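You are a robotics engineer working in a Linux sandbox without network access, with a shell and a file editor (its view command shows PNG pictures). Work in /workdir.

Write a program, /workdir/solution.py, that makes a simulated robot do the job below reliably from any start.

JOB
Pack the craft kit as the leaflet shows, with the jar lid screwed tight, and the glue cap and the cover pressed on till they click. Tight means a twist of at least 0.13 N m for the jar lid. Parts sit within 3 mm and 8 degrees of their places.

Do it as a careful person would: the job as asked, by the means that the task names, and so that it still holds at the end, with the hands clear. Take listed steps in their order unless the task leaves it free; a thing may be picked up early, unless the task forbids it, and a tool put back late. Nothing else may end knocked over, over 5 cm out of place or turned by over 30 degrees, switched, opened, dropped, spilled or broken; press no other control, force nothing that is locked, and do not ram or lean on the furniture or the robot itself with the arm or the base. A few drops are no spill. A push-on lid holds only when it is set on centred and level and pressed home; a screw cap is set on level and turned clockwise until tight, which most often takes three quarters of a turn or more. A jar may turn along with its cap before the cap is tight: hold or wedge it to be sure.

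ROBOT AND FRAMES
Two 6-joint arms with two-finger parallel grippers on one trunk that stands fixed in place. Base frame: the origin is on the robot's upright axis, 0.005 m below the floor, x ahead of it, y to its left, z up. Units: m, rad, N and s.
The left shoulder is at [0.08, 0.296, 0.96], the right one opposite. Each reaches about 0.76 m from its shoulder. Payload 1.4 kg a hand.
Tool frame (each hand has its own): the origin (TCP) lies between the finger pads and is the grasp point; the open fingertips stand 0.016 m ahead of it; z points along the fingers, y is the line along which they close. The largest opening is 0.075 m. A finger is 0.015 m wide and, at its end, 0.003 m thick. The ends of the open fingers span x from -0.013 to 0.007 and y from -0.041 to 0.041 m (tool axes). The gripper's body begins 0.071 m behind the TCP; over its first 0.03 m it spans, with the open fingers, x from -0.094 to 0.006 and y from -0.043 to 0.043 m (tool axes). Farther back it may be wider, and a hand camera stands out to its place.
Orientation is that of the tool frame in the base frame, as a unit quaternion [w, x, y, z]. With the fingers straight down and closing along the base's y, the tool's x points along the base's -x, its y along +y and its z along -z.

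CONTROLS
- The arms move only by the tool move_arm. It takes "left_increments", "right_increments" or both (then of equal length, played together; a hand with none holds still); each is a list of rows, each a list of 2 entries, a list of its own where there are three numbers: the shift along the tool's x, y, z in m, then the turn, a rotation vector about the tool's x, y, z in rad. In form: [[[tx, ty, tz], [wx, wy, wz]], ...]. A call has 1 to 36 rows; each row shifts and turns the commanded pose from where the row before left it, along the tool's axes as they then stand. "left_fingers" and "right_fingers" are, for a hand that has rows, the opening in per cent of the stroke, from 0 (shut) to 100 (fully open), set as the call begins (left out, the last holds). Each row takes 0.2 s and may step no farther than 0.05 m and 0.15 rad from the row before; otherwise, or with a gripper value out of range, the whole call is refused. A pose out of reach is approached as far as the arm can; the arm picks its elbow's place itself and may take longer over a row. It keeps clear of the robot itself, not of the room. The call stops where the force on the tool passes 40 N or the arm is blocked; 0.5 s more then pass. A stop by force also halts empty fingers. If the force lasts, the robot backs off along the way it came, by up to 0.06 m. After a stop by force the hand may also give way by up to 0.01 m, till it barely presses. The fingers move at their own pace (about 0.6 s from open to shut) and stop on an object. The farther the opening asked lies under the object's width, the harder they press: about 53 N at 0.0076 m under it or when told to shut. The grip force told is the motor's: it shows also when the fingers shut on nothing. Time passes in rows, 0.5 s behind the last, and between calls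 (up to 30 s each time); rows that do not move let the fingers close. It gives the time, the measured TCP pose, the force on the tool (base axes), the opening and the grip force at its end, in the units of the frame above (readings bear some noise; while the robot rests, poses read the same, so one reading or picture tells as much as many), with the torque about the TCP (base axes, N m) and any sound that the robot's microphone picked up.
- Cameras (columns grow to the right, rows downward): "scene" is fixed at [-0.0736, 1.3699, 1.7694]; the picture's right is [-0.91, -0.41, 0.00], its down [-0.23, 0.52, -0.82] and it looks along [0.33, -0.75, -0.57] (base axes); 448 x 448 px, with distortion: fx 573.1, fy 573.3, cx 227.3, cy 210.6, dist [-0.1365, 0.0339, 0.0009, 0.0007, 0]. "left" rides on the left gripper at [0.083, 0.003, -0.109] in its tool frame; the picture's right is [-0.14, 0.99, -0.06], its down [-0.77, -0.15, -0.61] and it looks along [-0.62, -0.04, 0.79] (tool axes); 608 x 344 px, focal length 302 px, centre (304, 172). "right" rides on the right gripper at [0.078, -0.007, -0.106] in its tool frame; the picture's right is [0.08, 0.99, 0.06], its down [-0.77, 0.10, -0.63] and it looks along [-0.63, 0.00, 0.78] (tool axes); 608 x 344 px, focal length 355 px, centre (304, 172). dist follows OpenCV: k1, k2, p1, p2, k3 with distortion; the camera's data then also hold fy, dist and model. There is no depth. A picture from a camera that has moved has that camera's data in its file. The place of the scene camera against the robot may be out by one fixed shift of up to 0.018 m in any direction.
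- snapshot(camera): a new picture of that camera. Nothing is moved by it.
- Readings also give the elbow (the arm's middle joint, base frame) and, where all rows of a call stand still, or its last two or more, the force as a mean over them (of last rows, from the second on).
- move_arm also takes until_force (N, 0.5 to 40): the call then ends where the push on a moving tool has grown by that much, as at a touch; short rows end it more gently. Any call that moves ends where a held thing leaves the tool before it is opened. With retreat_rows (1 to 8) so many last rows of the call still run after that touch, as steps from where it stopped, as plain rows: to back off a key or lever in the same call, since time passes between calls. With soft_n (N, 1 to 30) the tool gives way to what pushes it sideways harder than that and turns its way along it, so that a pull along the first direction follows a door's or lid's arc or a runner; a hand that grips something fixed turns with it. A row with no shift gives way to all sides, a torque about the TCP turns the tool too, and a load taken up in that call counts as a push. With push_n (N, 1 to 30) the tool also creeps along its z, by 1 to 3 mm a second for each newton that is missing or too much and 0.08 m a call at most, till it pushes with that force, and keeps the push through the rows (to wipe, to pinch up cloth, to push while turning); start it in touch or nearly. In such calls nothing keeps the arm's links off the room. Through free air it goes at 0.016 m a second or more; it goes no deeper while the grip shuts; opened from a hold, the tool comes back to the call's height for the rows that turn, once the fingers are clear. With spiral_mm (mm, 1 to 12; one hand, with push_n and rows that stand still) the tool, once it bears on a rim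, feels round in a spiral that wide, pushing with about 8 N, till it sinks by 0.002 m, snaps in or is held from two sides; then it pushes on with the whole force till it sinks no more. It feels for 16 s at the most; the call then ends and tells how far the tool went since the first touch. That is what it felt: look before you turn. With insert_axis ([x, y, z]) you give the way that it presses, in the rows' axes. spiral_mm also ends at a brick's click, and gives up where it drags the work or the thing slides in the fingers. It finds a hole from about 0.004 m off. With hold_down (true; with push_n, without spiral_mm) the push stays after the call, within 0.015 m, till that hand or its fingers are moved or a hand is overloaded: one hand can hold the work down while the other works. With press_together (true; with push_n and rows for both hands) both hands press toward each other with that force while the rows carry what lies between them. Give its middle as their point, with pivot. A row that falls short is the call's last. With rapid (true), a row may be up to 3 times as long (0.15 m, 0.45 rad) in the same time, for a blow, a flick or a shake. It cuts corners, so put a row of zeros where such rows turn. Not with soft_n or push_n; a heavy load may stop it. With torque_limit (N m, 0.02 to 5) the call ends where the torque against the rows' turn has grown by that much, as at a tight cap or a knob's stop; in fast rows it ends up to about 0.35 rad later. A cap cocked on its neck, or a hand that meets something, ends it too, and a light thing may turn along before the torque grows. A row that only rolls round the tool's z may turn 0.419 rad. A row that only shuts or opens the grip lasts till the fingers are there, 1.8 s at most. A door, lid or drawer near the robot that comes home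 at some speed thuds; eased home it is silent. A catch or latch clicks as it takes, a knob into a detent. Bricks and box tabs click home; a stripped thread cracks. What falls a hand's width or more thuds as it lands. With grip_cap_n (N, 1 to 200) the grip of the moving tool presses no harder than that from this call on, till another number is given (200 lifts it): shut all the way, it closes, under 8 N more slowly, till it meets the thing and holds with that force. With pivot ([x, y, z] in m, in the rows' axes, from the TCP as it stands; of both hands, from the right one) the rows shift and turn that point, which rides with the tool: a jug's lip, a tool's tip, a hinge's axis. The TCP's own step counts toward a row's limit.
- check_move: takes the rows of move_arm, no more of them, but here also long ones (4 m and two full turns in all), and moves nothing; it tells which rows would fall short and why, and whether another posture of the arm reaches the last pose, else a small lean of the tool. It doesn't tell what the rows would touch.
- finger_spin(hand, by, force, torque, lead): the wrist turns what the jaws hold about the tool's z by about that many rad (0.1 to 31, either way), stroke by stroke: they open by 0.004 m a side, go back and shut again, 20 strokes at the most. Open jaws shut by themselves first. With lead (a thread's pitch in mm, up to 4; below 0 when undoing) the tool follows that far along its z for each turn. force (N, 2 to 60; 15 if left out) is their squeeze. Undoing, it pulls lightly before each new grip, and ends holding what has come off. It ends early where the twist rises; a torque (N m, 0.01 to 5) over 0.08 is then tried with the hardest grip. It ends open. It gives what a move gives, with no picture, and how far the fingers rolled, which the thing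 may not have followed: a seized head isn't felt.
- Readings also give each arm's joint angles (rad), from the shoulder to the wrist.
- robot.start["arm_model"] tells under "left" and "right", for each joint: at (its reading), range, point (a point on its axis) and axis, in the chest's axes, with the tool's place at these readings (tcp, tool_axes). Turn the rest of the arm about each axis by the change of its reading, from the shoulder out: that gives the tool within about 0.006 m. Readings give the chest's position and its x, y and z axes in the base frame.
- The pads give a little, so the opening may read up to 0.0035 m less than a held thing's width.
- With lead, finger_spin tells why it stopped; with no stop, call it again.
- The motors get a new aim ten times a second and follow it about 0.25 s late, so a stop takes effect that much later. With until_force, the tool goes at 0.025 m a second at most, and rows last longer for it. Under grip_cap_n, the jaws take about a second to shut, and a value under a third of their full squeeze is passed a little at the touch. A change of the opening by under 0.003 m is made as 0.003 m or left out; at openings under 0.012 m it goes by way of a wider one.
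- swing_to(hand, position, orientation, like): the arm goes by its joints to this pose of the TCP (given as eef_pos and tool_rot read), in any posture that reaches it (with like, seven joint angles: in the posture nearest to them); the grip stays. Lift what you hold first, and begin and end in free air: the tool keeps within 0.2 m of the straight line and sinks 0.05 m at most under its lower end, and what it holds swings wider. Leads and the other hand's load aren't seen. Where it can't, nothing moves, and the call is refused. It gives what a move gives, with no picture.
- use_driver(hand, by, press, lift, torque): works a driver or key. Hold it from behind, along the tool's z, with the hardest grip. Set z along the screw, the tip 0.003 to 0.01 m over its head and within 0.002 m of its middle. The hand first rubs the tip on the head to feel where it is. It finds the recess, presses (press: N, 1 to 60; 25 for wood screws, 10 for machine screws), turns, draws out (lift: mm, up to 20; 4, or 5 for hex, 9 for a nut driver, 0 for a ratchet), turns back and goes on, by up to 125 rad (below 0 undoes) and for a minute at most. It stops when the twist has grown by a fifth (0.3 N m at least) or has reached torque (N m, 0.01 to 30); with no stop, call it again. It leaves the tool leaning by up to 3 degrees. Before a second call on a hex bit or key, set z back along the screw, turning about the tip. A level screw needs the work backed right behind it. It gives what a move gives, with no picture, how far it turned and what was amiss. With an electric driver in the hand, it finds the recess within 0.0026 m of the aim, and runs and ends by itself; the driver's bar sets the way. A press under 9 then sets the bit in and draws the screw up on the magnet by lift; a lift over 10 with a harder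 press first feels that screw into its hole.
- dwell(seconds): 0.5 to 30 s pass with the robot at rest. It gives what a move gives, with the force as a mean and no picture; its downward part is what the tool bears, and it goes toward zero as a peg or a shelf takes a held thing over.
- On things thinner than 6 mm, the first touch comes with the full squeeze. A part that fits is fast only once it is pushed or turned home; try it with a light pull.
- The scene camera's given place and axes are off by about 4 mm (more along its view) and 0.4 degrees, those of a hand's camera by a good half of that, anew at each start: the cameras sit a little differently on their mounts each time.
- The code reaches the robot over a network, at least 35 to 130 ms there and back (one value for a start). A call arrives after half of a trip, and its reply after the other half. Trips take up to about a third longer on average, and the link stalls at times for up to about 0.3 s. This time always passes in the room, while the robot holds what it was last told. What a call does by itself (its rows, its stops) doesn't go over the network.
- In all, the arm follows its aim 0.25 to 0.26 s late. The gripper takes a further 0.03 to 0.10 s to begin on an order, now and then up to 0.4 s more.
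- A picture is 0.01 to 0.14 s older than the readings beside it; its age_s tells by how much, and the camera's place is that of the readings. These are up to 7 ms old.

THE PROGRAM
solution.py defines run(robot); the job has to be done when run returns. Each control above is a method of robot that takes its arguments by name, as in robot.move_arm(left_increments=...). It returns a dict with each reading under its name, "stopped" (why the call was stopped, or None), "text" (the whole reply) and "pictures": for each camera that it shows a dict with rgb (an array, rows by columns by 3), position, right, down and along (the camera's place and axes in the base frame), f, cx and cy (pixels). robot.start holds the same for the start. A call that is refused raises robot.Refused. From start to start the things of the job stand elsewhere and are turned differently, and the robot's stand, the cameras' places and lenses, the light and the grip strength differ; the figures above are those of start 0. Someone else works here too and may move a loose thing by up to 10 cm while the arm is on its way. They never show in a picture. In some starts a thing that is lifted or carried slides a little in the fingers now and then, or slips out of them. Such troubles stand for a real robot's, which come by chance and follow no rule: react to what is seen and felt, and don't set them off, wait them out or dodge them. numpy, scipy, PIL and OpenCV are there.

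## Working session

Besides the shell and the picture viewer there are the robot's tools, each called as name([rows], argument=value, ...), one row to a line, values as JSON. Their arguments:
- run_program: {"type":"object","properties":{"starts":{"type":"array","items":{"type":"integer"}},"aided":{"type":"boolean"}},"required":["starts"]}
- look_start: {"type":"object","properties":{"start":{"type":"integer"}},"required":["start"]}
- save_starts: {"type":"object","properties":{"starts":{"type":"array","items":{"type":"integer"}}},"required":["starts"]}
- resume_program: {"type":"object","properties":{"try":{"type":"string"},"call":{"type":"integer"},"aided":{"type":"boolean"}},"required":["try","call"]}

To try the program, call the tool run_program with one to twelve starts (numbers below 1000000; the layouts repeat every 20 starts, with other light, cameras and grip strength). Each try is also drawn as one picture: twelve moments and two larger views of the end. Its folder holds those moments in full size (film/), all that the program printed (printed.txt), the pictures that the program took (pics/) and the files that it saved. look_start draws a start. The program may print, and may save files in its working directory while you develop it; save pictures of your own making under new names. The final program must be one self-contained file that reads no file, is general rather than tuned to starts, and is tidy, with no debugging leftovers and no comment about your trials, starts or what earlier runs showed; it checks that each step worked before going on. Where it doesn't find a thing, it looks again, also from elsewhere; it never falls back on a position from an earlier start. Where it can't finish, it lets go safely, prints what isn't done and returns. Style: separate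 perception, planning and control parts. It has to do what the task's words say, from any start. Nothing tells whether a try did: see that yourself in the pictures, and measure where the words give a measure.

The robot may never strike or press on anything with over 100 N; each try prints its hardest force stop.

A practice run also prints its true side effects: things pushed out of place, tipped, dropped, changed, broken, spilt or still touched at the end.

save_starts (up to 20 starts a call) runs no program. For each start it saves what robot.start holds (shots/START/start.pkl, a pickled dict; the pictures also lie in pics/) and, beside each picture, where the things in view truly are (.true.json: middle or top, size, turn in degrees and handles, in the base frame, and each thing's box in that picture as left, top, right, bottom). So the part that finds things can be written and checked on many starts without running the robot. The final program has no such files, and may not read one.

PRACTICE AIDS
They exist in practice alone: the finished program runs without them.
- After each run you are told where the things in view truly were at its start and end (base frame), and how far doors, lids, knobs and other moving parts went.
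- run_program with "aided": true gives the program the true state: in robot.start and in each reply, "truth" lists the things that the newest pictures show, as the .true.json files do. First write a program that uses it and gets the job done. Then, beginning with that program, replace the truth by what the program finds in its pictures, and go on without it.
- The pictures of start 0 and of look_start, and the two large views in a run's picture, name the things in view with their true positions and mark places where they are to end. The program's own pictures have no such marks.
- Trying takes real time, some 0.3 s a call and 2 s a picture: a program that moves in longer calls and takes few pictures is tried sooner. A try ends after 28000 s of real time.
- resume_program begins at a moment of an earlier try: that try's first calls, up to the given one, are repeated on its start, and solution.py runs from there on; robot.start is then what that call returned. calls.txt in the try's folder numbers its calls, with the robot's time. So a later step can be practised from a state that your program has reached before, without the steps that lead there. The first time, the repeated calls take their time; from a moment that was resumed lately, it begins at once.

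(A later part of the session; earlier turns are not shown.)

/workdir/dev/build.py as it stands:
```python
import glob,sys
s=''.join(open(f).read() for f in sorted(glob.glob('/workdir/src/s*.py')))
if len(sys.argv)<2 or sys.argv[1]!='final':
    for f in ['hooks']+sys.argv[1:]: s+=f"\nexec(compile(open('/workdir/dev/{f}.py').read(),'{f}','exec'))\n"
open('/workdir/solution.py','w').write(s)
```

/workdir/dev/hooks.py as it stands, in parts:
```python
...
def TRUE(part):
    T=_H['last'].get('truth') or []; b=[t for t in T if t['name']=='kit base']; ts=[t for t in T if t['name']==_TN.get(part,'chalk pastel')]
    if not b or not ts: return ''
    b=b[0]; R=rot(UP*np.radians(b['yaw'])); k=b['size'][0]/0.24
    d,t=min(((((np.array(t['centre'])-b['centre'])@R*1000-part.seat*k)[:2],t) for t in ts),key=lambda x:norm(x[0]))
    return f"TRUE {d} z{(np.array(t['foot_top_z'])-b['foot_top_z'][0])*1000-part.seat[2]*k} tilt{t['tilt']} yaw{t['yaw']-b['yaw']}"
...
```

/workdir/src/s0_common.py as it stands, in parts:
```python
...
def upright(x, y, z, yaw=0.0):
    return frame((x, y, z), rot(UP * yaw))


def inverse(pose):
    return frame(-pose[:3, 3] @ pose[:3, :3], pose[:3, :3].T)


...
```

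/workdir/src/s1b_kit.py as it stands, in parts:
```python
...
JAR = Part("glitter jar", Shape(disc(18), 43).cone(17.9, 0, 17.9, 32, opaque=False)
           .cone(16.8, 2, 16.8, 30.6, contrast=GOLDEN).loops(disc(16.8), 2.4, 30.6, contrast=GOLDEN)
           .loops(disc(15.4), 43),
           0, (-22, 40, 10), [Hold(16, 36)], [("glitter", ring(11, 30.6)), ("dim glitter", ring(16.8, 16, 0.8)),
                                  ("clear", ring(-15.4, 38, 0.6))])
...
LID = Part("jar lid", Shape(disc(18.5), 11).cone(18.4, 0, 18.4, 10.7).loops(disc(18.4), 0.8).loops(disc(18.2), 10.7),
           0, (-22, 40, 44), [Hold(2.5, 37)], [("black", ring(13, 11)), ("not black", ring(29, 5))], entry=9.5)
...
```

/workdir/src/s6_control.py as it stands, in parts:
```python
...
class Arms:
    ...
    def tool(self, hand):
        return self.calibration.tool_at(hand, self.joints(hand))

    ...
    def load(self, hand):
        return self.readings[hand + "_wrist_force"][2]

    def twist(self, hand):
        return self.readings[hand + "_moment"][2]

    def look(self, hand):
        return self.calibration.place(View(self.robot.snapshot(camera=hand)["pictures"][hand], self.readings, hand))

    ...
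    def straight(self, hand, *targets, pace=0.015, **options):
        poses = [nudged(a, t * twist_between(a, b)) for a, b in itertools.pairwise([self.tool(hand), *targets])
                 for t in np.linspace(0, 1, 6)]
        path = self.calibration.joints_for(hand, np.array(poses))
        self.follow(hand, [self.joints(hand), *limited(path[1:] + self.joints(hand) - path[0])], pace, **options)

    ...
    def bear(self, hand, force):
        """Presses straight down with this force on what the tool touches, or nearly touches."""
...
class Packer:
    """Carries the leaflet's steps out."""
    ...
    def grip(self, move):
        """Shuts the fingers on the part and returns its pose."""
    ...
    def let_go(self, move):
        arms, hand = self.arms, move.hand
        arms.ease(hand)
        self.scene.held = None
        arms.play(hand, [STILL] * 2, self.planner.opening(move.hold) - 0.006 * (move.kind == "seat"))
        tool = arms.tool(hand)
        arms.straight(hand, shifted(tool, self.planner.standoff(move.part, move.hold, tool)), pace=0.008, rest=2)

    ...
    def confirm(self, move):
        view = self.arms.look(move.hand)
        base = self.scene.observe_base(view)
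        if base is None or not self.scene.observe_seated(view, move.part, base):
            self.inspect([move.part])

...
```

```bash
cd /workdir && W=200 dev/lg 018 . "MOVE|gauge|DONE|SETB|CRASH|END|FIND|!#|DOUBT" | head -90
```

```text
MOVE @355 jar lid seat left lean0 w37 cost0.7 [253.7 381.5] [410.5 -41.5] cpu0
 gauge [-1.2  0.6 29.5 -0.2  0.1  0. ] TRUE [-0.6 -0.7] z[29.1 39.1] tilt0 yaw293.0
 gauge [ 0.5  0.5 11.6  0.3 -0.  -0. ] TRUE [-1.1  0.2] z[10.1 21.1] tilt1 yaw293.0
 gaugeS [-0.4  0.1  5.2 -0.3  0.3  0. ] TRUE [-0.6 -0.7] z[ 4.1 15.1] tilt1 yaw293.0
 DONE jar lid TRUE [ 0.3 -0.1] z[ 5.1 15.1] tilt0 yaw293.0
MOVE @375 jar lid screw right lean0 w37 cost-2.0 [410.3 -43.3] [410.3 -43.3] cpu2
 gauge turn 0.03 [-3.3, -2.1, 7.3] TRUE [ 0.8 -0.9] z[ 4.1 15.1] tilt1 yaw279.0 tilt1 yaw21.0
 gauge turn 0.03 [3.0, 3.2, 9.1] TRUE [ 0.8 -0.9] z[ 4.1 15.1] tilt0 yaw265.0 tilt0 yaw20.0
 gauge turn 0.06 [-0.4, -0.3, 6.5] TRUE [ 0.8 -0.9] z[ 4.1 15.1] tilt1 yaw251.0 tilt1 yaw19.0
 gauge turn 0.03 [2.5, 1.8, 9.5] TRUE [ 0.8 -0.9] z[ 4.1 15.1] tilt1 yaw236.0 tilt1 yaw18.0
 gauge turn 0.04 [2.9, 2.5, 7.6] TRUE [ 0.8 -0.9] z[ 4.1 15.1] tilt1 yaw222.0 tilt1 yaw17.0
 gauge turn 0.05 [2.4, 1.8, 8.5] TRUE [ 0.8 -0.9] z[ 4.1 14.1] tilt1 yaw208.0 tilt1 yaw16.0
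 gauge turn 0.08 [-2.2, 0.2, 4.2] TRUE [ 0.8 -0.9] z[ 4.1 14.1] tilt1 yaw193.0 tilt1 yaw14.0
 gauge turn 0.04 [4.3, 2.8, 8.1] TRUE [-0.6 -0.7] z[ 3.1 14.1] tilt1 yaw179.0 tilt1 yaw13.0
 DONE jar lid TRUE [ 0.3 -0.1] z[ 4.1 14.1] tilt0 yaw179.0
MOVE @404 jar lid screw right lean0 w37 cost-2.0 [409.3 -42.9] [409.3 -42.9] cpu3
 gauge turn 0.01 [-2.7, -1.2, 4.9] TRUE [ 0.3 -0.1] z[ 3.1 14.1] tilt0 yaw165.0 tilt0 yaw12.0
 gauge turn 0.02 [3.2, 2.9, 9.4] TRUE [ 0.8 -0.9] z[ 3.1 14.1] tilt1 yaw150.0 tilt1 yaw10.0
 gauge turn 0.03 [4.1, 2.4, 10.0] TRUE [ 0.8 -0.9] z[ 3.1 14.1] tilt1 yaw136.0  tilt1 yaw9.0
 gauge turn 0.03 [3.8, 1.5, 8.8] TRUE [ 0.8 -0.9] z[ 3.1 14.1] tilt1 yaw122.0  tilt1 yaw7.0
 gauge turn 0.03 [-2.4, -2.0, 5.8] TRUE [ 0.8 -0.9] z[ 3.1 14.1] tilt1 yaw107.0  tilt1 yaw5.0
 gauge turn 0.04 [4.5, 2.7, 8.8] TRUE [ 0.8 -0.9] z[ 3.1 14.1] tilt1 yaw93.0  tilt1 yaw4.0
 gauge turn 0.04 [-0.8, -1.5, 5.9] TRUE [ 0.8 -0.9] z[ 3.1 14.1] tilt1 yaw79.0  tilt1 yaw3.0
 gauge turn 0.07 [3.4, 1.9, 9.5] TRUE [ 0.8 -0.9] z[ 3.1 13.1] tilt1 yaw64.0  tilt0 yaw2.0
 DONE jar lid TRUE [ 0.8 -0.9] z[ 3.1 13.1] tilt0 yaw64.0
MOVE @432 jar lid screw right lean0 w37 cost-2.0 [408.9 -42.7] [408.9 -42.7] cpu4
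 gauge turn 0.05 [-2.2, -1.5, 3.4] TRUE [ 0.8 -0.9] z[ 3.1 13.1] tilt1 yaw50.0 tilt1 yaw-1.0
 gauge turn 0.04 [1.0, 1.3, 6.1] TRUE [ 0.8 -0.9] z[ 2.1 13.1] tilt1 yaw36.0 tilt1 yaw-5.0
 gauge turn 0.01 [-3.9, -2.5, 4.4] TRUE [ 0.8 -0.9] z[ 3.1 13.1] tilt1 yaw21.0 tilt1 yaw-7.0
 gauge turn 0.05 [2.9, 2.9, 6.6] TRUE [ 0.8 -0.9] z[ 2.1 13.1] tilt1 yaw7.0 tilt1 yaw-9.0
 gauge turn 0.05 [3.0, 2.1, 6.5] TRUE [ 0.8 -0.9] z[ 2.1 13.1] tilt1 yaw-7.0 ilt1 yaw-10.0
 gauge turn 0.05 [4.3, 3.1, 7.4] TRUE [ 0.8 -0.9] z[ 2.1 13.1] tilt1 yaw-22.0 ilt1 yaw-14.0
 gauge turn 0.07 [4.1, 3.1, 6.7] TRUE [ 0.8 -0.9] z[ 2.1 13.1] tilt1 yaw-36.0 ilt1 yaw-15.0
 gauge turn -0.01 [4.2, 2.0, 6.5] TRUE [ 0.8 -0.9] z[ 2.1 13.1] tilt1 yaw-50.0 ilt1 yaw-17.0
 DONE jar lid TRUE [ 0.3 -0.1] z[ 2.1 12.1] tilt0 yaw-50.0
MOVE @459 jar lid screw right lean0 w37 cost-2.0 [408.4 -42.9] [408.4 -42.9] cpu5
 gauge turn 0.07 [-2.6, -1.6, 7.3] TRUE [ 0.8 -0.9] z[ 2.1 13.1] tilt1 yaw296.0 ilt1 yaw-18.0
 gauge turn 0.04 [1.9, 2.3, 9.5] TRUE [ 0.8 -0.9] z[ 2.1 13.1] tilt1 yaw282.0 ilt1 yaw-19.0
 gauge turn 0.04 [-1.3, -0.4, 9.0] TRUE [ 0.8 -0.9] z[ 2.1 13.1] tilt1 yaw268.0 ilt1 yaw-20.0
 gauge turn 0.07 [-3.1, -2.8, 7.3] TRUE [ 0.8 -0.9] z[ 2.1 12.1] tilt1 yaw253.0 ilt1 yaw-21.0
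 gauge turn 0.01 [4.1, 2.2, 10.0] TRUE [ 0.8 -0.9] z[ 1.1 12.1] tilt1 yaw239.0 ilt1 yaw-22.0
 gauge turn 0.05 [-0.3, -1.1, 7.9] TRUE [ 0.8 -0.9] z[ 1.1 12.1] tilt1 yaw224.0 ilt1 yaw-23.0
 gauge turn 0.03 [4.1, 1.2, 9.5] TRUE [ 0.8 -0.9] z[ 1.1 12.1] tilt1 yaw210.0 ilt1 yaw-24.0
 gauge turn 0.07 [-2.3, -2.4, 6.5] TRUE [ 0.8 -0.9] z[ 1.1 12.1] tilt1 yaw196.0 ilt1 yaw-25.0
 DONE jar lid TRUE [ 0.8 -0.9] z[ 1.1 12.1] tilt0 yaw195.0
MOVE @488 jar lid screw right lean0 w37 cost-2.0 [408.1 -43. ] [408.1 -43. ] cpu7
 gauge turn 0.04 [-1.8, -2.1, 8.1] TRUE [ 0.8 -0.9] z[ 1.1 12.1] tilt1 yaw182.0 ilt1 yaw-26.0
 gauge turn 0.06 [-1.7, -1.5, 8.2] TRUE [ 0.8 -0.9] z[ 1.1 12.1] tilt1 yaw168.0 ilt1 yaw-33.0
 gauge turn 0.05 [-1.6, -2.0, 9.6] TRUE [1.1 0.4] z[ 1.1 12.1] tilt1 yaw153.0 ilt1 yaw-47.0
 gauge turn 0.05 [4.0, 2.0, 11.3] TRUE [1.1 0.4] z[ 1.1 12.1] tilt1 yaw139.0 ilt1 yaw301.0
 gauge turn 0.02 [3.9, 2.4, 10.4] TRUE [1.1 0.4] z[ 1.1 12.1] tilt1 yaw125.0 ilt1 yaw287.0
 gauge turn 0.08 [-2.3, -1.4, 8.8] TRUE [ 0.3 -0.1] z[ 1.1 12.1] tilt1 yaw111.0 ilt1 yaw273.0
 gauge turn 0.02 [4.4, 1.8, 10.4] TRUE [ 1.7 -0.4] z[ 1.1 11.1] tilt1 yaw96.0 ilt1 yaw258.0
 gauge turn 0.05 [4.5, 1.1, 11.0] TRUE [ 0.8 -0.9] z[ 1.1 11.1] tilt1 yaw82.0 ilt0 yaw243.0
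 DONE jar lid TRUE [ 0.3 -0.1] z[ 1.1 12.1] tilt0 yaw81.0
MOVE @516 jar lid screw right lean0 w37 cost-2.0 [407.7 -43.1] [407.7 -43.1] cpu8
 gauge turn 0.07 [-2.7, -2.0, 6.6] TRUE [1.1 0.4] z[ 1.1 12.1] tilt1 yaw68.0 ilt1 yaw230.0
 gauge turn 0.06 [4.3, 1.2, 11.2] TRUE [ 0.3 -0.1] z[ 1.1 12.1] tilt1 yaw54.0 ilt1 yaw216.0
 gauge turn 0.03 [-2.3, -1.6, 8.2] TRUE [ 0.8 -0.9] z[ 1.1 12.1] tilt1 yaw39.0 ilt1 yaw201.0
 gauge turn 0.04 [-2.9, -1.8, 7.3] TRUE [ 0.  -1.5] z[ 1.1 12.1] tilt1 yaw25.0 ilt1 yaw187.0
 gauge turn 0.02 [2.8, 2.5, 10.2] TRUE [ 0.8 -0.9] z[ 1.1 12.1] tilt1 yaw10.0 ilt1 yaw173.0
 gauge turn 0.06 [2.5, 1.2, 9.6] TRUE [ 0.  -1.5] z[ 1.1 12.1] tilt1 yaw-4.0 ilt1 yaw158.0
 gauge turn 0.06 [-2.7, -2.0, 7.5] TRUE [ 0.  -1.5] z[ 1.1 12.1] tilt1 yaw-18.0 ilt1 yaw144.0
 gauge turn 0.02 [1.5, -0.3, 9.2] TRUE [ 0.8 -0.9] z[ 1.1 12.1] tilt1 yaw-33.0 ilt1 yaw129.0
 DONE jar lid TRUE [ 0.3 -0.1] z[ 1.1 11.1] tilt0 yaw-33.0
MOVE @545 jar lid screw right lean0 w37 cost-2.0 [407.4 -43.1] [407.4 -43.1] cpu9
 gauge turn 0.06 [-2.8, -2.4, 5.1] TRUE [ 0.8 -0.9] z[ 1.1 12.1] tilt1 yaw-47.0 ilt1 yaw115.0
 gauge turn 0.06 [-1.6, -2.1, 4.8] TRUE [ 0.8 -0.9] z[ 1.1 12.1] tilt1 yaw298.0 ilt1 yaw101.0
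 gauge turn 0.04 [-3.6, -2.9, 5.2] TRUE [ 0.8 -0.9] z[ 1.1 12.1] tilt2 yaw284.0 tilt1 yaw86.0
 gauge turn 0.01 [-1.2, -1.1, 6.2] TRUE [-0.6 -0.7] z[ 1.1 12.1] tilt2 yaw270.0 tilt2 yaw72.0
 gauge turn 0.04 [-2.0, -0.4, 4.5] TRUE [-0.6 -0.7] z[ 1.1 12.1] tilt2 yaw255.0 tilt2 yaw58.0
 gauge turn 0.02 [2.7, 2.5, 5.5] TRUE [-0.6 -0.7] z[ 1.1 12.1] tilt2 yaw241.0 tilt2 yaw43.0
 gauge turn 0.06 [2.7, 2.5, 6.4] TRUE [-0.6 -0.7] z[ 1.1 12.1] tilt1 yaw227.0 tilt1 yaw29.0
 gauge turn 0.05 [4.1, 2.6, 7.5] TRUE [-0.6 -0.7] z[ 1.1 12.1] tilt1 yaw213.0 tilt1 yaw15.0
 DONE jar lid TRUE [ 0.3 -0.1] z[ 1.1 11.1] tilt0 yaw212.0
MOVE @572 jar lid screw right lean0 w37 cost-2.0 [407.  -43.3] [407.  -43.3] cpu10
 gauge turn 0.06 [-1.7, -1.8, 8.7] TRUE [ 0.8 -0.9] z[ 1.1 12.1] tilt1 yaw199.0  tilt1 yaw1.0
 gauge turn 0.06 [2.6, 2.9, 10.6] TRUE [ 0.8 -0.9] z[ 1.1 12.1] tilt1 yaw184.0 ilt1 yaw-13.0
 gauge turn 0.09 [3.6, 1.4, 10.4] TRUE [ 0.8 -0.9] z[ 1.1 12.1] tilt1 yaw170.0 ilt1 yaw-27.0
 gauge turn 0.07 [3.8, 2.6, 11.9] TRUE [ 0.8 -0.9] z[ 1.1 12.1] tilt1 yaw156.0 ilt1 yaw-41.0
 gauge turn 0.1 [0.4, 0.1, 11.9] TRUE [ 0.3 -0.1] z[ 1.1 12.1] tilt1 yaw141.0 ilt1 yaw304.0
 gauge turn 0.04 [2.7, 1.8, 12.1] TRUE [ 0.3 -0.1] z[ 1.1 12.1] tilt1 yaw127.0 ilt1 yaw290.0
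 gauge turn 0.05 [3.2, 1.7, 12.7] TRUE [ 0.  -1.5] z[ 1.1 12.1] tilt1 yaw112.0 ilt1 yaw275.0
 gauge turn 0.07 [4.5, 1.4, 11.3] TRUE [ 0.8 -0.9] z[ 1.1 12.1] tilt1 yaw98.0 ilt1 yaw261.0
 DONE jar lid TRUE [ 0.3 -0.1] z[ 1.1 11.1] tilt0 yaw98.0
MOVE @603 jar lid screw right lean0 w37 cost-2.0 [406.7 -43.4] [406.7 -43.4] cpu11
 gauge turn 0.05 [-1.9, -1.2, 8.0] TRUE [-0.4 -0.5] z[ 1.1 11.1] tilt0 yaw85.0 ilt0 yaw249.0
 gauge turn 0.06 [-0.8, -1.5, 9.2] TRUE [ 0.2 -1.3] z[ 1.1 12.1] tilt1 yaw71.0 ilt1 yaw234.0
 gauge turn 0.03 [-2.4, -1.2, 9.5] TRUE [ 0.2 -1.3] z[ 1.1 12.1] tilt1 yaw57.0 ilt1 yaw220.0
 gauge turn 0.02 [3.3, 2.4, 11.5] TRUE [ 0.2 -1.3] z[ 1.1 12.1] tilt1 yaw42.0 ilt1 yaw206.0
```

```bash
cd /workdir/dev && cat > x_lid.py <<'E'
import re
_PUSH=[18,26,33,33]
def _f(self,move):
    arms, hand = self.arms, move.hand
    axis = self.grip(move); F=_PUSH.pop(0); R=[]
    for k in range(8):
        arms.bear(hand, F)
        arms.straight(hand, *(axis @ upright(0, 0, 0, -angle) @ inverse(axis) @ arms.tool(hand) for angle in (0.12, 0.25)), swing=0.06 if _PUSH else 0.13, rest=3 if _PUSH else 0)
        arms.look(hand); y=[float(TRUE(p).split('yaw')[1]) for p in(LID,JAR)]
        R.append((arms.twist(hand)*100,arms.load(hand),(y[0]-y[1])%360))
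    LOG(' gauge',F,*np.array(R).T.round().astype(int),np.mean(R[2:],0))
    self.let_go(move); self.confirm(move)
    if not _PUSH: raise SystemError
Packer.screw=_f
E
echo 018 545 > resume.txt; python build.py x_res x_lid
```

```text
(no output)
```

resume_program(try="018_start106", call=545, aided=true)

```text
start 106: the program ran to its end; ended at 1021 s after 157 calls; force stops 0; side effects: the hand isn't clear of ck jar lid; picture: runs/019_start106/film.png
truly, at the start (base frame, m): kit base middle [0.497, 0.026, 0.767], turned -136.0 degrees; chalk pastel middle [0.522, 0.196, 0.755], turned 6.0 degrees; chalk pastel middle [0.388, 0.413, 0.755], turned -123.0 degrees; chalk pastel middle [0.361, 0.239, 0.755], turned 172.0 degrees; chalk pastel middle [0.287, -0.067, 0.755], turned -83.0 degrees; glue bottle middle [0.362, -0.269, 0.776], turned 129.0 degrees; glitter jar middle [0.347, 0.14, 0.768], turned -109.0 degrees; yarn spool middle [0.608, 0.163, 0.768], turned 56.0 degrees; sticker roll middle [0.406, -0.213, 0.757], turned -19.0 degrees; stamp block middle [0.591, 0.311, 0.761], turned -56.0 degrees; bottle cap middle [0.46, 0.188, 0.757], turned -178.0 degrees; jar lid middle [0.267, 0.385, 0.753], turned 83.0 degrees; kit cover middle [0.564, -0.295, 0.795], turned 141.0 degrees
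truly, at the end (base frame, m): kit base middle [0.341, -0.018, 0.767], turned -122.0 degrees; chalk pastel middle [0.364, 0.068, 0.764], turned 58.0 degrees; chalk pastel middle [0.348, 0.042, 0.764], turned -122.0 degrees; chalk pastel middle [0.333, 0.015, 0.764], turned -122.0 degrees; chalk pastel middle [0.318, -0.01, 0.764], turned -122.0 degrees; glue bottle middle [0.413, 0.03, 0.785], turned 171.0 degrees; glitter jar middle [0.383, -0.019, 0.777], turned -70.0 degrees; yarn spool middle [0.437, -0.126, 0.768], turned 81.0 degrees; sticker roll middle [0.3, -0.083, 0.773], turned 60.0 degrees; stamp block middle [0.288, -0.034, 0.77], turned -122.0 degrees; bottle cap middle [0.413, 0.03, 0.809], turned 163.0 degrees; jar lid middle [0.383, -0.019, 0.795], turned 110.0 degrees; kit cover middle [0.564, -0.295, 0.795], turned 141.0 degrees; leaflet middle [0.747, 0.161, 0.88], turned -86.0 degrees
MAIN
  File "solution.py", line 1849, in pack
    self.step(undone[0])
    ~~~~~~~~~^^^^^^^^^^^
  File "solution.py", line 1841, in step
    self.execute(move)
    ~~~~~~~~~~~~^^^^^^
  File "hooks", line 26, in f
  File "hooks", line 26, in f
  File "solution.py", line 1801, in execute
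    getattr(self, move.kind)(move)
    ~~~~~~~~~~~~~~~~~~~~~~~~^^^^^^
  File "x_lid", line 13, in _f
SystemError
```

```bash
cd /workdir && W=200 dev/lg 019 . "gauge|SETB|CRASH|END|FIND|!#|DOUBT" | head -30
```

```text
 gauge 18 [ 4  7  6  6  5 10  8  9] [18 17 18 18 18 17 18 19] [195 195 194 193 193 193 193 193] [  7.3  17.9 193.2]
 gauge 26 [ 1 11  8  6  9 10 12  9] [22 24 26 24 24 25 26 25] [190 189 188 189 188 188 188 188] [  9.   25.  188.2]
 gauge 33 [ 6  7 15 13  9 12  8  9] [32 29 29 38 32 33 33 35] [185 185 185 183 183 183 183 182] [ 11.   33.4 183.2]
 gauge 33 [21 14 19 21 19 20 25 26] [29 31 28 30 31 34 34 33] [181 181 181 181 181 181 180 181] [ 21.7  31.7 180.8]
CRASH Traceback (most recent call last):
END ['jar lid', 'cover'] cpu7
```

```bash
cd /workdir && wc -l src/*.py dev/*.py && cat src/s0_common.py src/s1_shapes.py src/s1b_kit.py
```

```text
   161 src/s0_common.py
   120 src/s1_shapes.py
   115 src/s1b_kit.py
   183 src/s2_track.py
   103 src/s3_calib.py
   291 src/s4_find.py
   442 src/s5_plan.py
   448 src/s6_control.py
   109 dev/ba.py
     5 dev/build.py
    47 dev/cols.py
    16 dev/crops.py
     4 dev/ed.py
    24 dev/fing.py
    19 dev/fit_b.py
    21 dev/fit_c.py
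    59 dev/fit_e.py
    19 dev/fit_f.py
    51 dev/fit_p.py
    15 dev/hand.py
    76 dev/hooks.py
    47 dev/kin.py
    34 dev/lay.py
    18 dev/leaf.py
     4 dev/ls.py
    38 dev/models.py
    14 dev/mont.py
    19 dev/ortho.py
    12 dev/ov.py
    19 dev/rect.py
    17 dev/show.py
    23 dev/side.py
    18 dev/t_find.py
    43 dev/t_plan.py
    16 dev/tips.py
    55 dev/vis.py
    14 dev/x_lid.py
    16 dev/x_play.py
     5 dev/x_res.py
    16 dev/x_stiff.py
    58 dev/xlib.py
    18 dev/zoom.py
  2832 total
"""Packs the craft kit: parts into the base, cap and lid on, cover on."""
import functools
import itertools
from typing import NamedTuple

import cv2
import numpy as np
from scipy.spatial import ConvexHull

# ======================================================================================
# Geometry
# ======================================================================================

MM = 0.001
UP = np.array([0.0, 0.0, 1.0])
HANDS = ("left", "right")
FULL_OPENING = 0.075
TIP = 0.016


def rot(vector):
    return cv2.Rodrigues(np.array(vector, float))[0]


def rotvec(matrix):
    sine = np.array([matrix[2, 1] - matrix[1, 2], matrix[0, 2] - matrix[2, 0], matrix[1, 0] - matrix[0, 1]]) / 2
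    return unit(sine) * np.arctan2(norm(sine), (np.trace(matrix[:3, :3]) - 1) / 2)


def frame(origin=(0, 0, 0), axes=np.eye(3)):
    pose = np.eye(4)
    pose[:3, :3], pose[:3, 3] = axes, origin
    return pose


def upright(x, y, z, yaw=0.0):
    return frame((x, y, z), rot(UP * yaw))


def inverse(pose):
    return frame(-pose[:3, 3] @ pose[:3, :3], pose[:3, :3].T)


def apply(pose, points):
    return np.asarray(points) @ pose[:3, :3].T + pose[:3, 3]


def shifted(pose, shift):
    return frame(pose[:3, 3] + shift, pose[:3, :3])


def nudged(pose, twist):
    """The pose after a shift and a turn about its own origin, both in outer axes."""
    return frame(pose[:3, 3] + twist[:3], rot(twist[3:]) @ pose[:3, :3])


def twist_between(start, end):
    return np.r_[end[:3, 3] - start[:3, 3], rotvec(end[:3, :3] @ start[:3, :3].T)]


def yaw_of(pose):
    return np.arctan2(pose[1, 0], pose[0, 0])


def level(pose):
    return upright(*pose[:3, 3], yaw_of(pose))


def tilt_of(pose):
    return np.arccos(np.clip(pose[2, 2], -1, 1))


def wrap(angle, period=2 * np.pi):
    return (angle + period / 2) % period - period / 2


def norm(vectors):
    return np.linalg.norm(vectors, axis=-1)


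def unit(vectors):
    return vectors / (norm(vectors)[..., None] + 1e-12)


def outline_distance(x, y, length, width, radius):
    """Signed distance to a rectangle with round corners that lies about the origin."""
    a, b = np.abs(x) - length / 2 + radius, np.abs(y) - width / 2 + radius
    return np.hypot(np.maximum(a, 0), np.maximum(b, 0)) + np.minimum(np.maximum(a, b), 0) - radius


def tool_reading(readings, hand):
    w, *vector = readings[hand + "_tool_rot"]
    vector = np.array(vector)
    return frame(readings[hand + "_eef_pos"], rot(unit(vector) * 2 * np.arctan2(norm(vector), w)))


# ======================================================================================
# Arm kinematics. Joints: yaw, shoulder, elbow, wrist pitch, wrist side, roll.
# ======================================================================================

INWARD = {"left": -1, "right": 1}
ROOT = {hand: np.array([0.06, -0.3 * INWARD[hand], 0.96]) for hand in HANDS}
SHOULDER, UPPER_ARM, FOREARM, WRIST, HAND, TCP_OFFSET, ELBOW_ZERO = 0.02, 0.264, 0.2522, 0.0739, 0.1664, 0.044, 0.24
JOINT_LIMITS = np.array([[-1.6, -1.2, 0.12, -1.52, -1.45, -2.03], [1.6, 2.0, 2.7, 1.52, 1.45, 2.03]])
JOINT_STIFFNESS = np.array([250, 380, 300, 25, 20, 9])


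def turns(axis, angles):
    """Rotation matrices about the x, y or z axis (0, 1, 2) for an array of angles."""
    i, j = (axis + 1) % 3, (axis + 2) % 3
    result = np.zeros(np.shape(angles) + (3, 3))
    result[..., axis, axis] = 1
    result[..., i, i] = result[..., j, j] = np.cos(angles)
    result[..., j, i], result[..., i, j] = np.sin(angles), -np.sin(angles)
    return result


def frames(origins, axes):
    poses = np.zeros(axes.shape[:-2] + (4, 4))
    poses[..., :3, :3], poses[..., :3, 3], poses[..., 3, 3] = axes, origins, 1
    return poses


def forward(hand, joints):
    """Tool poses, and the places of shoulder, elbow and both wrist joints, for an array of postures."""
    yaw, shoulder, elbow, pitch, side, roll = np.moveaxis(joints, -1, 0)
    heading, pitch = turns(2, yaw), shoulder + elbow + ELBOW_ZERO + pitch
    chain = [ROOT[hand] + SHOULDER * heading[..., 0]]
    for length, angle in ((UPPER_ARM, shoulder), (FOREARM, shoulder + elbow), (WRIST, pitch)):
        chain.append(chain[-1] + length * (heading @ turns(1, angle))[..., 2])
    axes = heading @ turns(1, pitch) @ turns(0, -side) @ turns(2, roll)
    return frames(chain[-1] + axes @ [TCP_OFFSET, 0, HAND], axes), np.stack(chain, -2)


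def limited(joints, least_elbow=JOINT_LIMITS[0, 2]):
    """The nearest postures within the joints' limits; an arm that is too straight draws back along its length."""
    bend = np.maximum(least_elbow - joints[..., 2:3], 0)
    return np.clip(joints + bend * [0, -0.5, 1, -0.5, 0, 0], *JOINT_LIMITS)


def give(hand, joints):
    """How far each joint's aim has to lie beyond its reading for the tool to press straight down with 1 N."""
    heights = forward(hand, joints[..., None, :] + 1e-4 * np.eye(7, 6))[0][..., 2, 3]
    return (heights[..., 6:] - heights[..., :6]) / 1e-4 / JOINT_STIFFNESS


def backward(hand, poses):
    """Postures for an array of tool poses; out of reach the elbow comes out straight."""
    wrist = poses[..., :3, 3] - poses[..., :3, :3] @ [TCP_OFFSET, 0, HAND] - ROOT[hand]
    yaw = np.arctan2(wrist[..., 1], wrist[..., 0])
    axes = turns(2, -yaw) @ poses[..., :3, :3]
    side = np.arcsin(np.clip(axes[..., 1, 2], -1, 1))
    pitch = np.arctan2(axes[..., 0, 2], axes[..., 2, 2]) % (2 * np.pi)
    out, up = norm(wrist[..., :2]) - SHOULDER - WRIST * np.sin(pitch), wrist[..., 2] - WRIST * np.cos(pitch)
    elbow = np.arccos(np.clip((out**2 + up**2 - UPPER_ARM**2 - FOREARM**2) / (2 * UPPER_ARM * FOREARM), -1, 1))
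    shoulder = np.arctan2(out, up) - np.arctan2(FOREARM * np.sin(elbow), UPPER_ARM + FOREARM * np.cos(elbow))
    rest = turns(0, side) @ turns(1, -pitch) @ axes
    roll = np.arctan2(rest[..., 1, 0], rest[..., 0, 0])
    return np.stack([yaw, shoulder, elbow, pitch - shoulder - elbow - ELBOW_ZERO, side, roll], -1)


# ======================================================================================
# The kit (nominal sizes in mm; one common scale is measured at run time)
# ======================================================================================


# How the colour changes toward the inside of an edge (r, g, b), and whether it is a thin line rather than a step.
ANY, DARKER, LIGHTER = (0, 0, 0, 0), (-0.6, -0.6, -0.5, 0), (0.6, 0.6, 0.5, 0)
REDDER, LESS_RED, GOLDEN, TEAL_LINE = (1, -1, -0.5, 0), (-1, 1, 0.5, 0), (1.2, 0.3, -2, 0), (-2, 1.2, 0.5, 1)


class Shape:
    """Edges of a rigid thing, with a height map that tells which of them it hides itself.

    An outline is (length, width, corner radius). Each row of marks is a point, a tangent and a contrast.
    """

    def __init__(self, outline, height, step=1.5):
        self.outline, self.height, self.step, self.cell = np.array(outline, float), height, step, step / 6
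        self.marks, self.cones = np.zeros((0, 10)), []
        self.grid = np.meshgrid(*(np.arange(-s / 2 - 2, s / 2 + 2, self.cell) for s in outline[:2]),
                                indexing="ij", sparse=True)
        self.heights = np.full((self.grid[0].size, self.grid[1].size), -1e3, np.float32)
        self.rim = self._outline(*outline, min(outline[1] / 5, 12))[0]
        self.hull = np.vstack([self.rim, self.rim + UP * height])

    @staticmethod
    def _outline(length, width, radius, step):
        points, tangents = [], []
        for side, (a, b) in enumerate([(length / 2, width / 2), (width / 2, length / 2)] * 2):
            y = (_spread(2 * (b - radius), step) - 0.5) * 2 * (b - radius)
            t = _spread(radius * np.pi / 2, step) * np.pi / 2
            arc = np.c_[a + radius * (np.cos(t) - 1), b + radius * (np.sin(t) - 1), 0 * t]
            turn = rot(UP * side * np.pi / 2).T
            points += [np.c_[a + 0 * y, y, 0 * y] @ turn, arc @ turn]
            tangents += [np.c_[0 * y, 1 + 0 * y, 0 * y] @ turn, np.c_[-np.sin(t), np.cos(t), 0 * t] @ turn]
        return np.vstack(points), np.vstack(tangents)

    def _distance(self, outline, at):
        return outline_distance(self.grid[0] - at[0], self.grid[1] - at[1], *outline)

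    def lines(self, *corners):
        for a, b in itertools.pairwise(np.array(corners, float)):
            self.marks = np.vstack([self.marks, _line(a, b, _spread(norm(b - a), self.step), ANY)])
        return self

    def loops(self, outline, *levels, at=(0, 0), contrast=ANY):
        points, tangents = self._outline(*outline, self.step)
        for z in levels:
            self.marks = np.vstack([self.marks, np.c_[points + [*at, z], tangents, [contrast] * len(points)]])
        return self

    def block(self, outline, low, high):
        self.heights[(self._distance(outline, (0, 0)) < -self.cell) & (self.heights < high)] = high
        if not outline[2]:
            for x, y in itertools.product((-outline[0] / 2, outline[0] / 2), (-outline[1] / 2, outline[1] / 2)):
                self.lines((x, y, low), (x, y, high))
        return self.loops(outline, low, high)

    def cone(self, r_low, low, r_high, high, at=(0, 0), contrast=ANY, opaque=True):
        self.cones.append((np.array(at, float), r_low, low, r_high, high, contrast))
        depth = -self._distance(disc(r_low), at) - self.cell
        top = low + (high - low) * np.minimum(depth / max(r_low - r_high, 1e-6), 1)
        self.heights = np.where((depth > 0) & opaque, np.maximum(top, self.heights), self.heights)
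        return self

    def pocket(self, outline, floor, rim, at=(0, 0)):
        distance = self._distance(outline, at)
        self.heights = np.where(distance < self.cell, floor - 1, np.minimum(self.heights, rim + distance / 2))
        return self.loops(outline, floor, rim, at=at)

    def edges(self, eye):
        """Marks of the edges and silhouettes that show from this eye point."""
        marks = [self.marks]
        for at, r_low, low, r_high, high, contrast in self.cones:
            away = eye[:2] - at
            cosine = (r_low + (r_high - r_low) * (eye[2] - low) / (high - low)) / (norm(away) + 1e-9)
            for side in (-1, 1) if abs(cosine) < 0.95 else ():
                out = rot(UP * side * np.arccos(cosine))[:2, :2] @ unit(away)
                a, b = (np.r_[at + r_low * out, low], np.r_[at + r_high * out, high])[::side]
                marks.append(_line(a, b, _spread(norm(np.cross(b - a, unit(eye - a))), self.step), contrast))
        marks = np.vstack(marks)
        return marks[self.shows(marks[:, :3], eye)]

    def shows(self, points, eye):
        steps = np.r_[0.7, 1.4, np.arange(2, 14), np.arange(14, 60, 3)]
        rays = points[:, None] + unit(eye - points)[:, None] * steps[:, None]
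        i, j = (np.clip((rays[..., k] - self.grid[k].flat[0]) / self.cell + 0.5, 0, self.heights.shape[k] - 1)
                for k in (0, 1))
        return ((rays[..., 2] > self.heights[i.astype(int), j.astype(int)]) | (rays[..., 2] < 0)).all(1)


class Group:
    """Shapes that stand together and hide each other. A member is (shape, place, stride); stride 0 only hides."""

    def __init__(self, members):
        self.members = members

    def edges(self, eye):
        marks = np.vstack([shape.edges(eye - at)[::stride] + np.r_[at, np.zeros(7)]
                           for shape, at, stride in self.members if stride])
        for shape, at, _ in self.members:
            near = outline_distance(*(marks[:, :2] - at[:2]).T, *shape.outline) < 2 * shape.height
            near[near] = ~shape.shows(marks[near, :3] - at, eye - at)
            marks = marks[~near]
        return marks


def _spread(length, step):
    count = round(length / step)
    return (np.arange(count) + 0.5) / max(count, 1)


def _line(a, b, places, contrast):
    return np.r_[a, unit(b - a), contrast] + places[:, None] * np.r_[b - a, np.zeros(7)]


def disc(radius):
    return 2 * radius, 2 * radius, radius


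def ring(radius, z, arc=None):
    """Points round the axis; with arc, only that many rad to each side of the x axis."""
    angles = np.linspace(-arc, arc, 4) if arc else np.arange(8) * np.pi / 4
    return np.c_[radius * np.cos(angles), radius * np.sin(angles), z + 0 * angles]


def spots(xs, ys, z):
    return np.array([(x, y, z) for x in xs for y in ys], float)


class Hold(NamedTuple):
    """A place to grip: the fingertips' height, the width, the direction across it (None: any), a handicap."""

    height: float
    width: float
    across: float | None = 0.0
    at: tuple = (0, 0)
    handicap: float = 0.0
    room: float = 16


class Part:
    """A kind of thing in the kit.

    period: the turn after which it looks the same (0 if round). seat: its place in the base.
    patches: (colour, points) that tell it from the others; a round part's x axis faces the camera.
    squeeze: the grip force for it. entry: how far over its seat it begins to engage.
    """

    def __init__(self, name, shape, period, seat, holds, patches, squeeze=25, entry=7):
        self.name, self.shape, self.period, self.holds, self.patches = name, shape, period, holds, patches
        self.seat, self.squeeze, self.entry = np.array(seat, float), squeeze, entry


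def turned_like(part, pose, model):
    """Of the poses in which the part looks the same, the one nearest to the model."""
    turn = yaw_of(inverse(pose) @ model)
    return pose @ upright(0, 0, 0, turn - wrap(turn, part.period) if part.period else turn)


def chalk(colour, x):
    shape = Shape((15, 66, 0), 15).block((14.7, 65.5, 0), 0.7, 14.7)
    for y in (-12.3, 12.3):
        shape.lines((-7.6, y, 1), (-7.6, y, 15), (7.6, y, 15), (7.6, y, 1))
    return Part(colour + " chalk", shape, np.pi, (x, -26, 10), [Hold(6, 15), Hold(6, 66, np.pi / 2, handicap=0.6)],
                [("black", ring(4, 15)), (colour, spots((-3, 3), (18, 28), 15)),
                 (colour, spots((-3, 3), (-18, -28), 15)), ("not black", ring(24, 7))])


CHALKS = [chalk(colour, -92 + 33 * i) for i, colour in enumerate(("orange", "yellow", "grey", "pink"))]
STAMP = Part("stamp", Shape((30, 30, 0), 27).block((29.4, 29.4, 0), 1.6, 26.4).loops(disc(5.6), 27.4, contrast=DARKER),
             np.pi / 2, (45, -40, 10), [Hold(10, 30)], [("ink", ring(1.5, 27)), ("wood", ring(11, 27))])
SPOOL = Part("spool", Shape(disc(17), 42).cone(16.1, 4, 16.1, 38, contrast=REDDER).cone(17, 38, 17, 41.6)
             .loops(disc(17), 0.1, 41.8).loops(disc(16.1), 4.2, contrast=REDDER)
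             .loops(disc(17), 37.9, contrast=LESS_RED).loops(disc(5), 41.6, contrast=DARKER),
             0, (40, 41, 17), [Hold(20, 34)], [("yarn", ring(16, 22, 0.8)), ("pale wood", ring(11, 42)),
                                   ("not black", ring(16, 22, 0.8))], entry=24)
ROLL = Part("sticker roll", Shape(disc(21), 20).cone(20.9, 0, 20.9, 19.9).loops(disc(20.9), 0.1, 19.9)
            .pocket(disc(12.3), 1, 19.4),
            0, (84, -1, 17), [Hold(5, 42)], [("white", ring(16.5, 20)), ("shade", ring(4, 20))], entry=12)
BOTTLE = Part("glue bottle", Shape(disc(13), 60).cone(13.1, 0, 13.1, 39).cone(13.1, 39, 11, 43.6)
              .cone(5.6, 45, 5.6, 50).cone(5.6, 50, 2.1, 60).loops(disc(13.1), 1)
              .loops(disc(13.1), 10.7, contrast=DARKER).loops(disc(13.1), 15.6, contrast=LIGHTER)
              .loops(disc(11), 43.6).loops(disc(5.6), 44.8).loops(disc(2.1), 60),
              0, (-85, 40, 10), [Hold(20, 26)], [("blue", ring(13, 13, 0.8)), ("label", ring(13, 37, 0.8)),
                                     ("white", ring(8, 45))], squeeze=15)
JAR = Part("glitter jar", Shape(disc(18), 43).cone(17.9, 0, 17.9, 32, opaque=False)
           .cone(16.8, 2, 16.8, 30.6, contrast=GOLDEN).loops(disc(16.8), 2.4, 30.6, contrast=GOLDEN)
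           .loops(disc(15.4), 43),
           0, (-22, 40, 10), [Hold(16, 36)], [("glitter", ring(11, 30.6)), ("dim glitter", ring(16.8, 16, 0.8)),
                                  ("clear", ring(-15.4, 38, 0.6))])
CAP = Part("glue cap", Shape(disc(8.8), 20).cone(8.3, 0, 7.5, 19.8).loops(disc(8.3), 0.4).loops(disc(7.5), 19.8),
           0, (-85, 40, 54.6), [Hold(5, 17)], [("red", ring(3, 20)), ("red", ring(8, 10, 0.5)),
                                 ("not red", np.vstack([spots([0], (-16, 16), 10), (-15, 0, 20), (15, 0, 0)]))], entry=16)
LID = Part("jar lid", Shape(disc(18.5), 11).cone(18.4, 0, 18.4, 10.7).loops(disc(18.4), 0.8).loops(disc(18.2), 10.7),
           0, (-22, 40, 44), [Hold(2.5, 37)], [("black", ring(13, 11)), ("not black", ring(29, 5))], entry=9.5)
COVER = Part("cover", Shape((234.6, 144.3, 10), 101.5, 2.5).block((68.6, 15.3, 0), 81, 99.6)
             .loops((231.9, 141.7, 9), 1.3, contrast=TEAL_LINE),
             np.pi, (0, 0, 4.5), [Hold(85, 16, np.pi / 2), Hold(85, 70, handicap=0.7)],
             [("teal", ring(4, 99)), ("teal", spots((-29, -15, 15, 29), [0], 99)),
                                      ("not teal", spots((-50, 0, 50), (-30, 30), 92))], squeeze=45, entry=12.5)
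CARRIER = {CAP: BOTTLE, LID: JAR}
PARTS = CHALKS + [STAMP, SPOOL, ROLL, BOTTLE, JAR, CAP, LID, COVER]


def base_shape():
    shape = Shape((240, 150, 12.5), 41, 3).block((240, 150, 12.5), 0, 4.5).block((226.4, 136.2, 6.5), 4.5, 17)
    for part in CHALKS + [STAMP, BOTTLE, JAR]:
        shape.pocket(part.shape.outline + [1.6, 1.6, 0 if part.period else 0.8], 10, 15.8, part.seat[:2])
    for part in CHALKS:
        shape.loops((12.2, 56.4, 0), 10, at=part.seat[:2])
    for part, radius, top in ((SPOOL, 3.8, 40), (ROLL, 11.3, 28.2)):
        shape.cone(radius, 17, radius, top, part.seat[:2]).loops(disc(radius), 17, top, at=part.seat[:2])
    return shape


BASE = Part("base", base_shape(), 2 * np.pi, (0, 0, 0),
            [Hold(20, 22.6, None, (84, -1))] + [Hold(11.5, 16.4, 0, (x, -26), 0.2, 13) for x in (-9.5, -75.5)], [], 45)
FINGERTIP = [(-26.8, 0, -10), (-6.6, 0, 16), (5.3, 0, 16), (5.3, 2.7, 16), (5.3, 7.8, -12)]

# Colours as (middle, spread) of the tones that View.tones gives.
TABLE_TONE = (0.07, -0.18, 5.0)
PALETTE = {
    "teal": ((-0.75, 0.12, -0.33), (0.19, 0.16, 0.35)), "black": ((-0.03, 0.14, -1.1), (0.08, 0.13, 0.23)),
    "orange": ((0.55, -0.3, -0.26), (0.11, 0.19, 0.25)), "yellow": ((0.08, -0.78, -0.13), (0.09, 0.22, 0.25)),
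    "grey": ((-0.08, 0.22, -0.2), (0.05, 0.08, 0.2)), "pink": ((0.5, 0.45, -0.11), (0.13, 0.13, 0.22)),
    "ink": ((0.02, 0.0, -1.0), (0.12, 0.18, 0.24)), "wood": ((0.11, -0.15, -0.12), (0.06, 0.1, 0.18)),
    "yarn": ((0.65, -0.17, -0.56), (0.12, 0.23, 0.35)), "pale wood": ((0.11, -0.11, -0.03), (0.06, 0.1, 0.2)),
    "white": ((-0.06, 0.14, 0.18), (0.04, 0.07, 0.18)), "shade": ((-0.04, 0.08, -1.05), (0.08, 0.13, 0.38)),
    "blue": ((-0.1, 0.3, -0.85), (0.15, 0.2, 0.33)), "label": ((-0.02, 0.05, -0.02), (0.05, 0.09, 0.27)),
    "red": ((0.83, -0.06, -0.77), (0.18, 0.32, 0.4)), "clear": ((-0.03, 0.1, 0.09), (0.04, 0.06, 0.17)),
    "glitter": ((0.04, -0.1, -0.09), (0.045, 0.085, 0.17)), "dim glitter": ((0.05, -0.07, -0.39), (0.045, 0.09, 0.25)),
}
```

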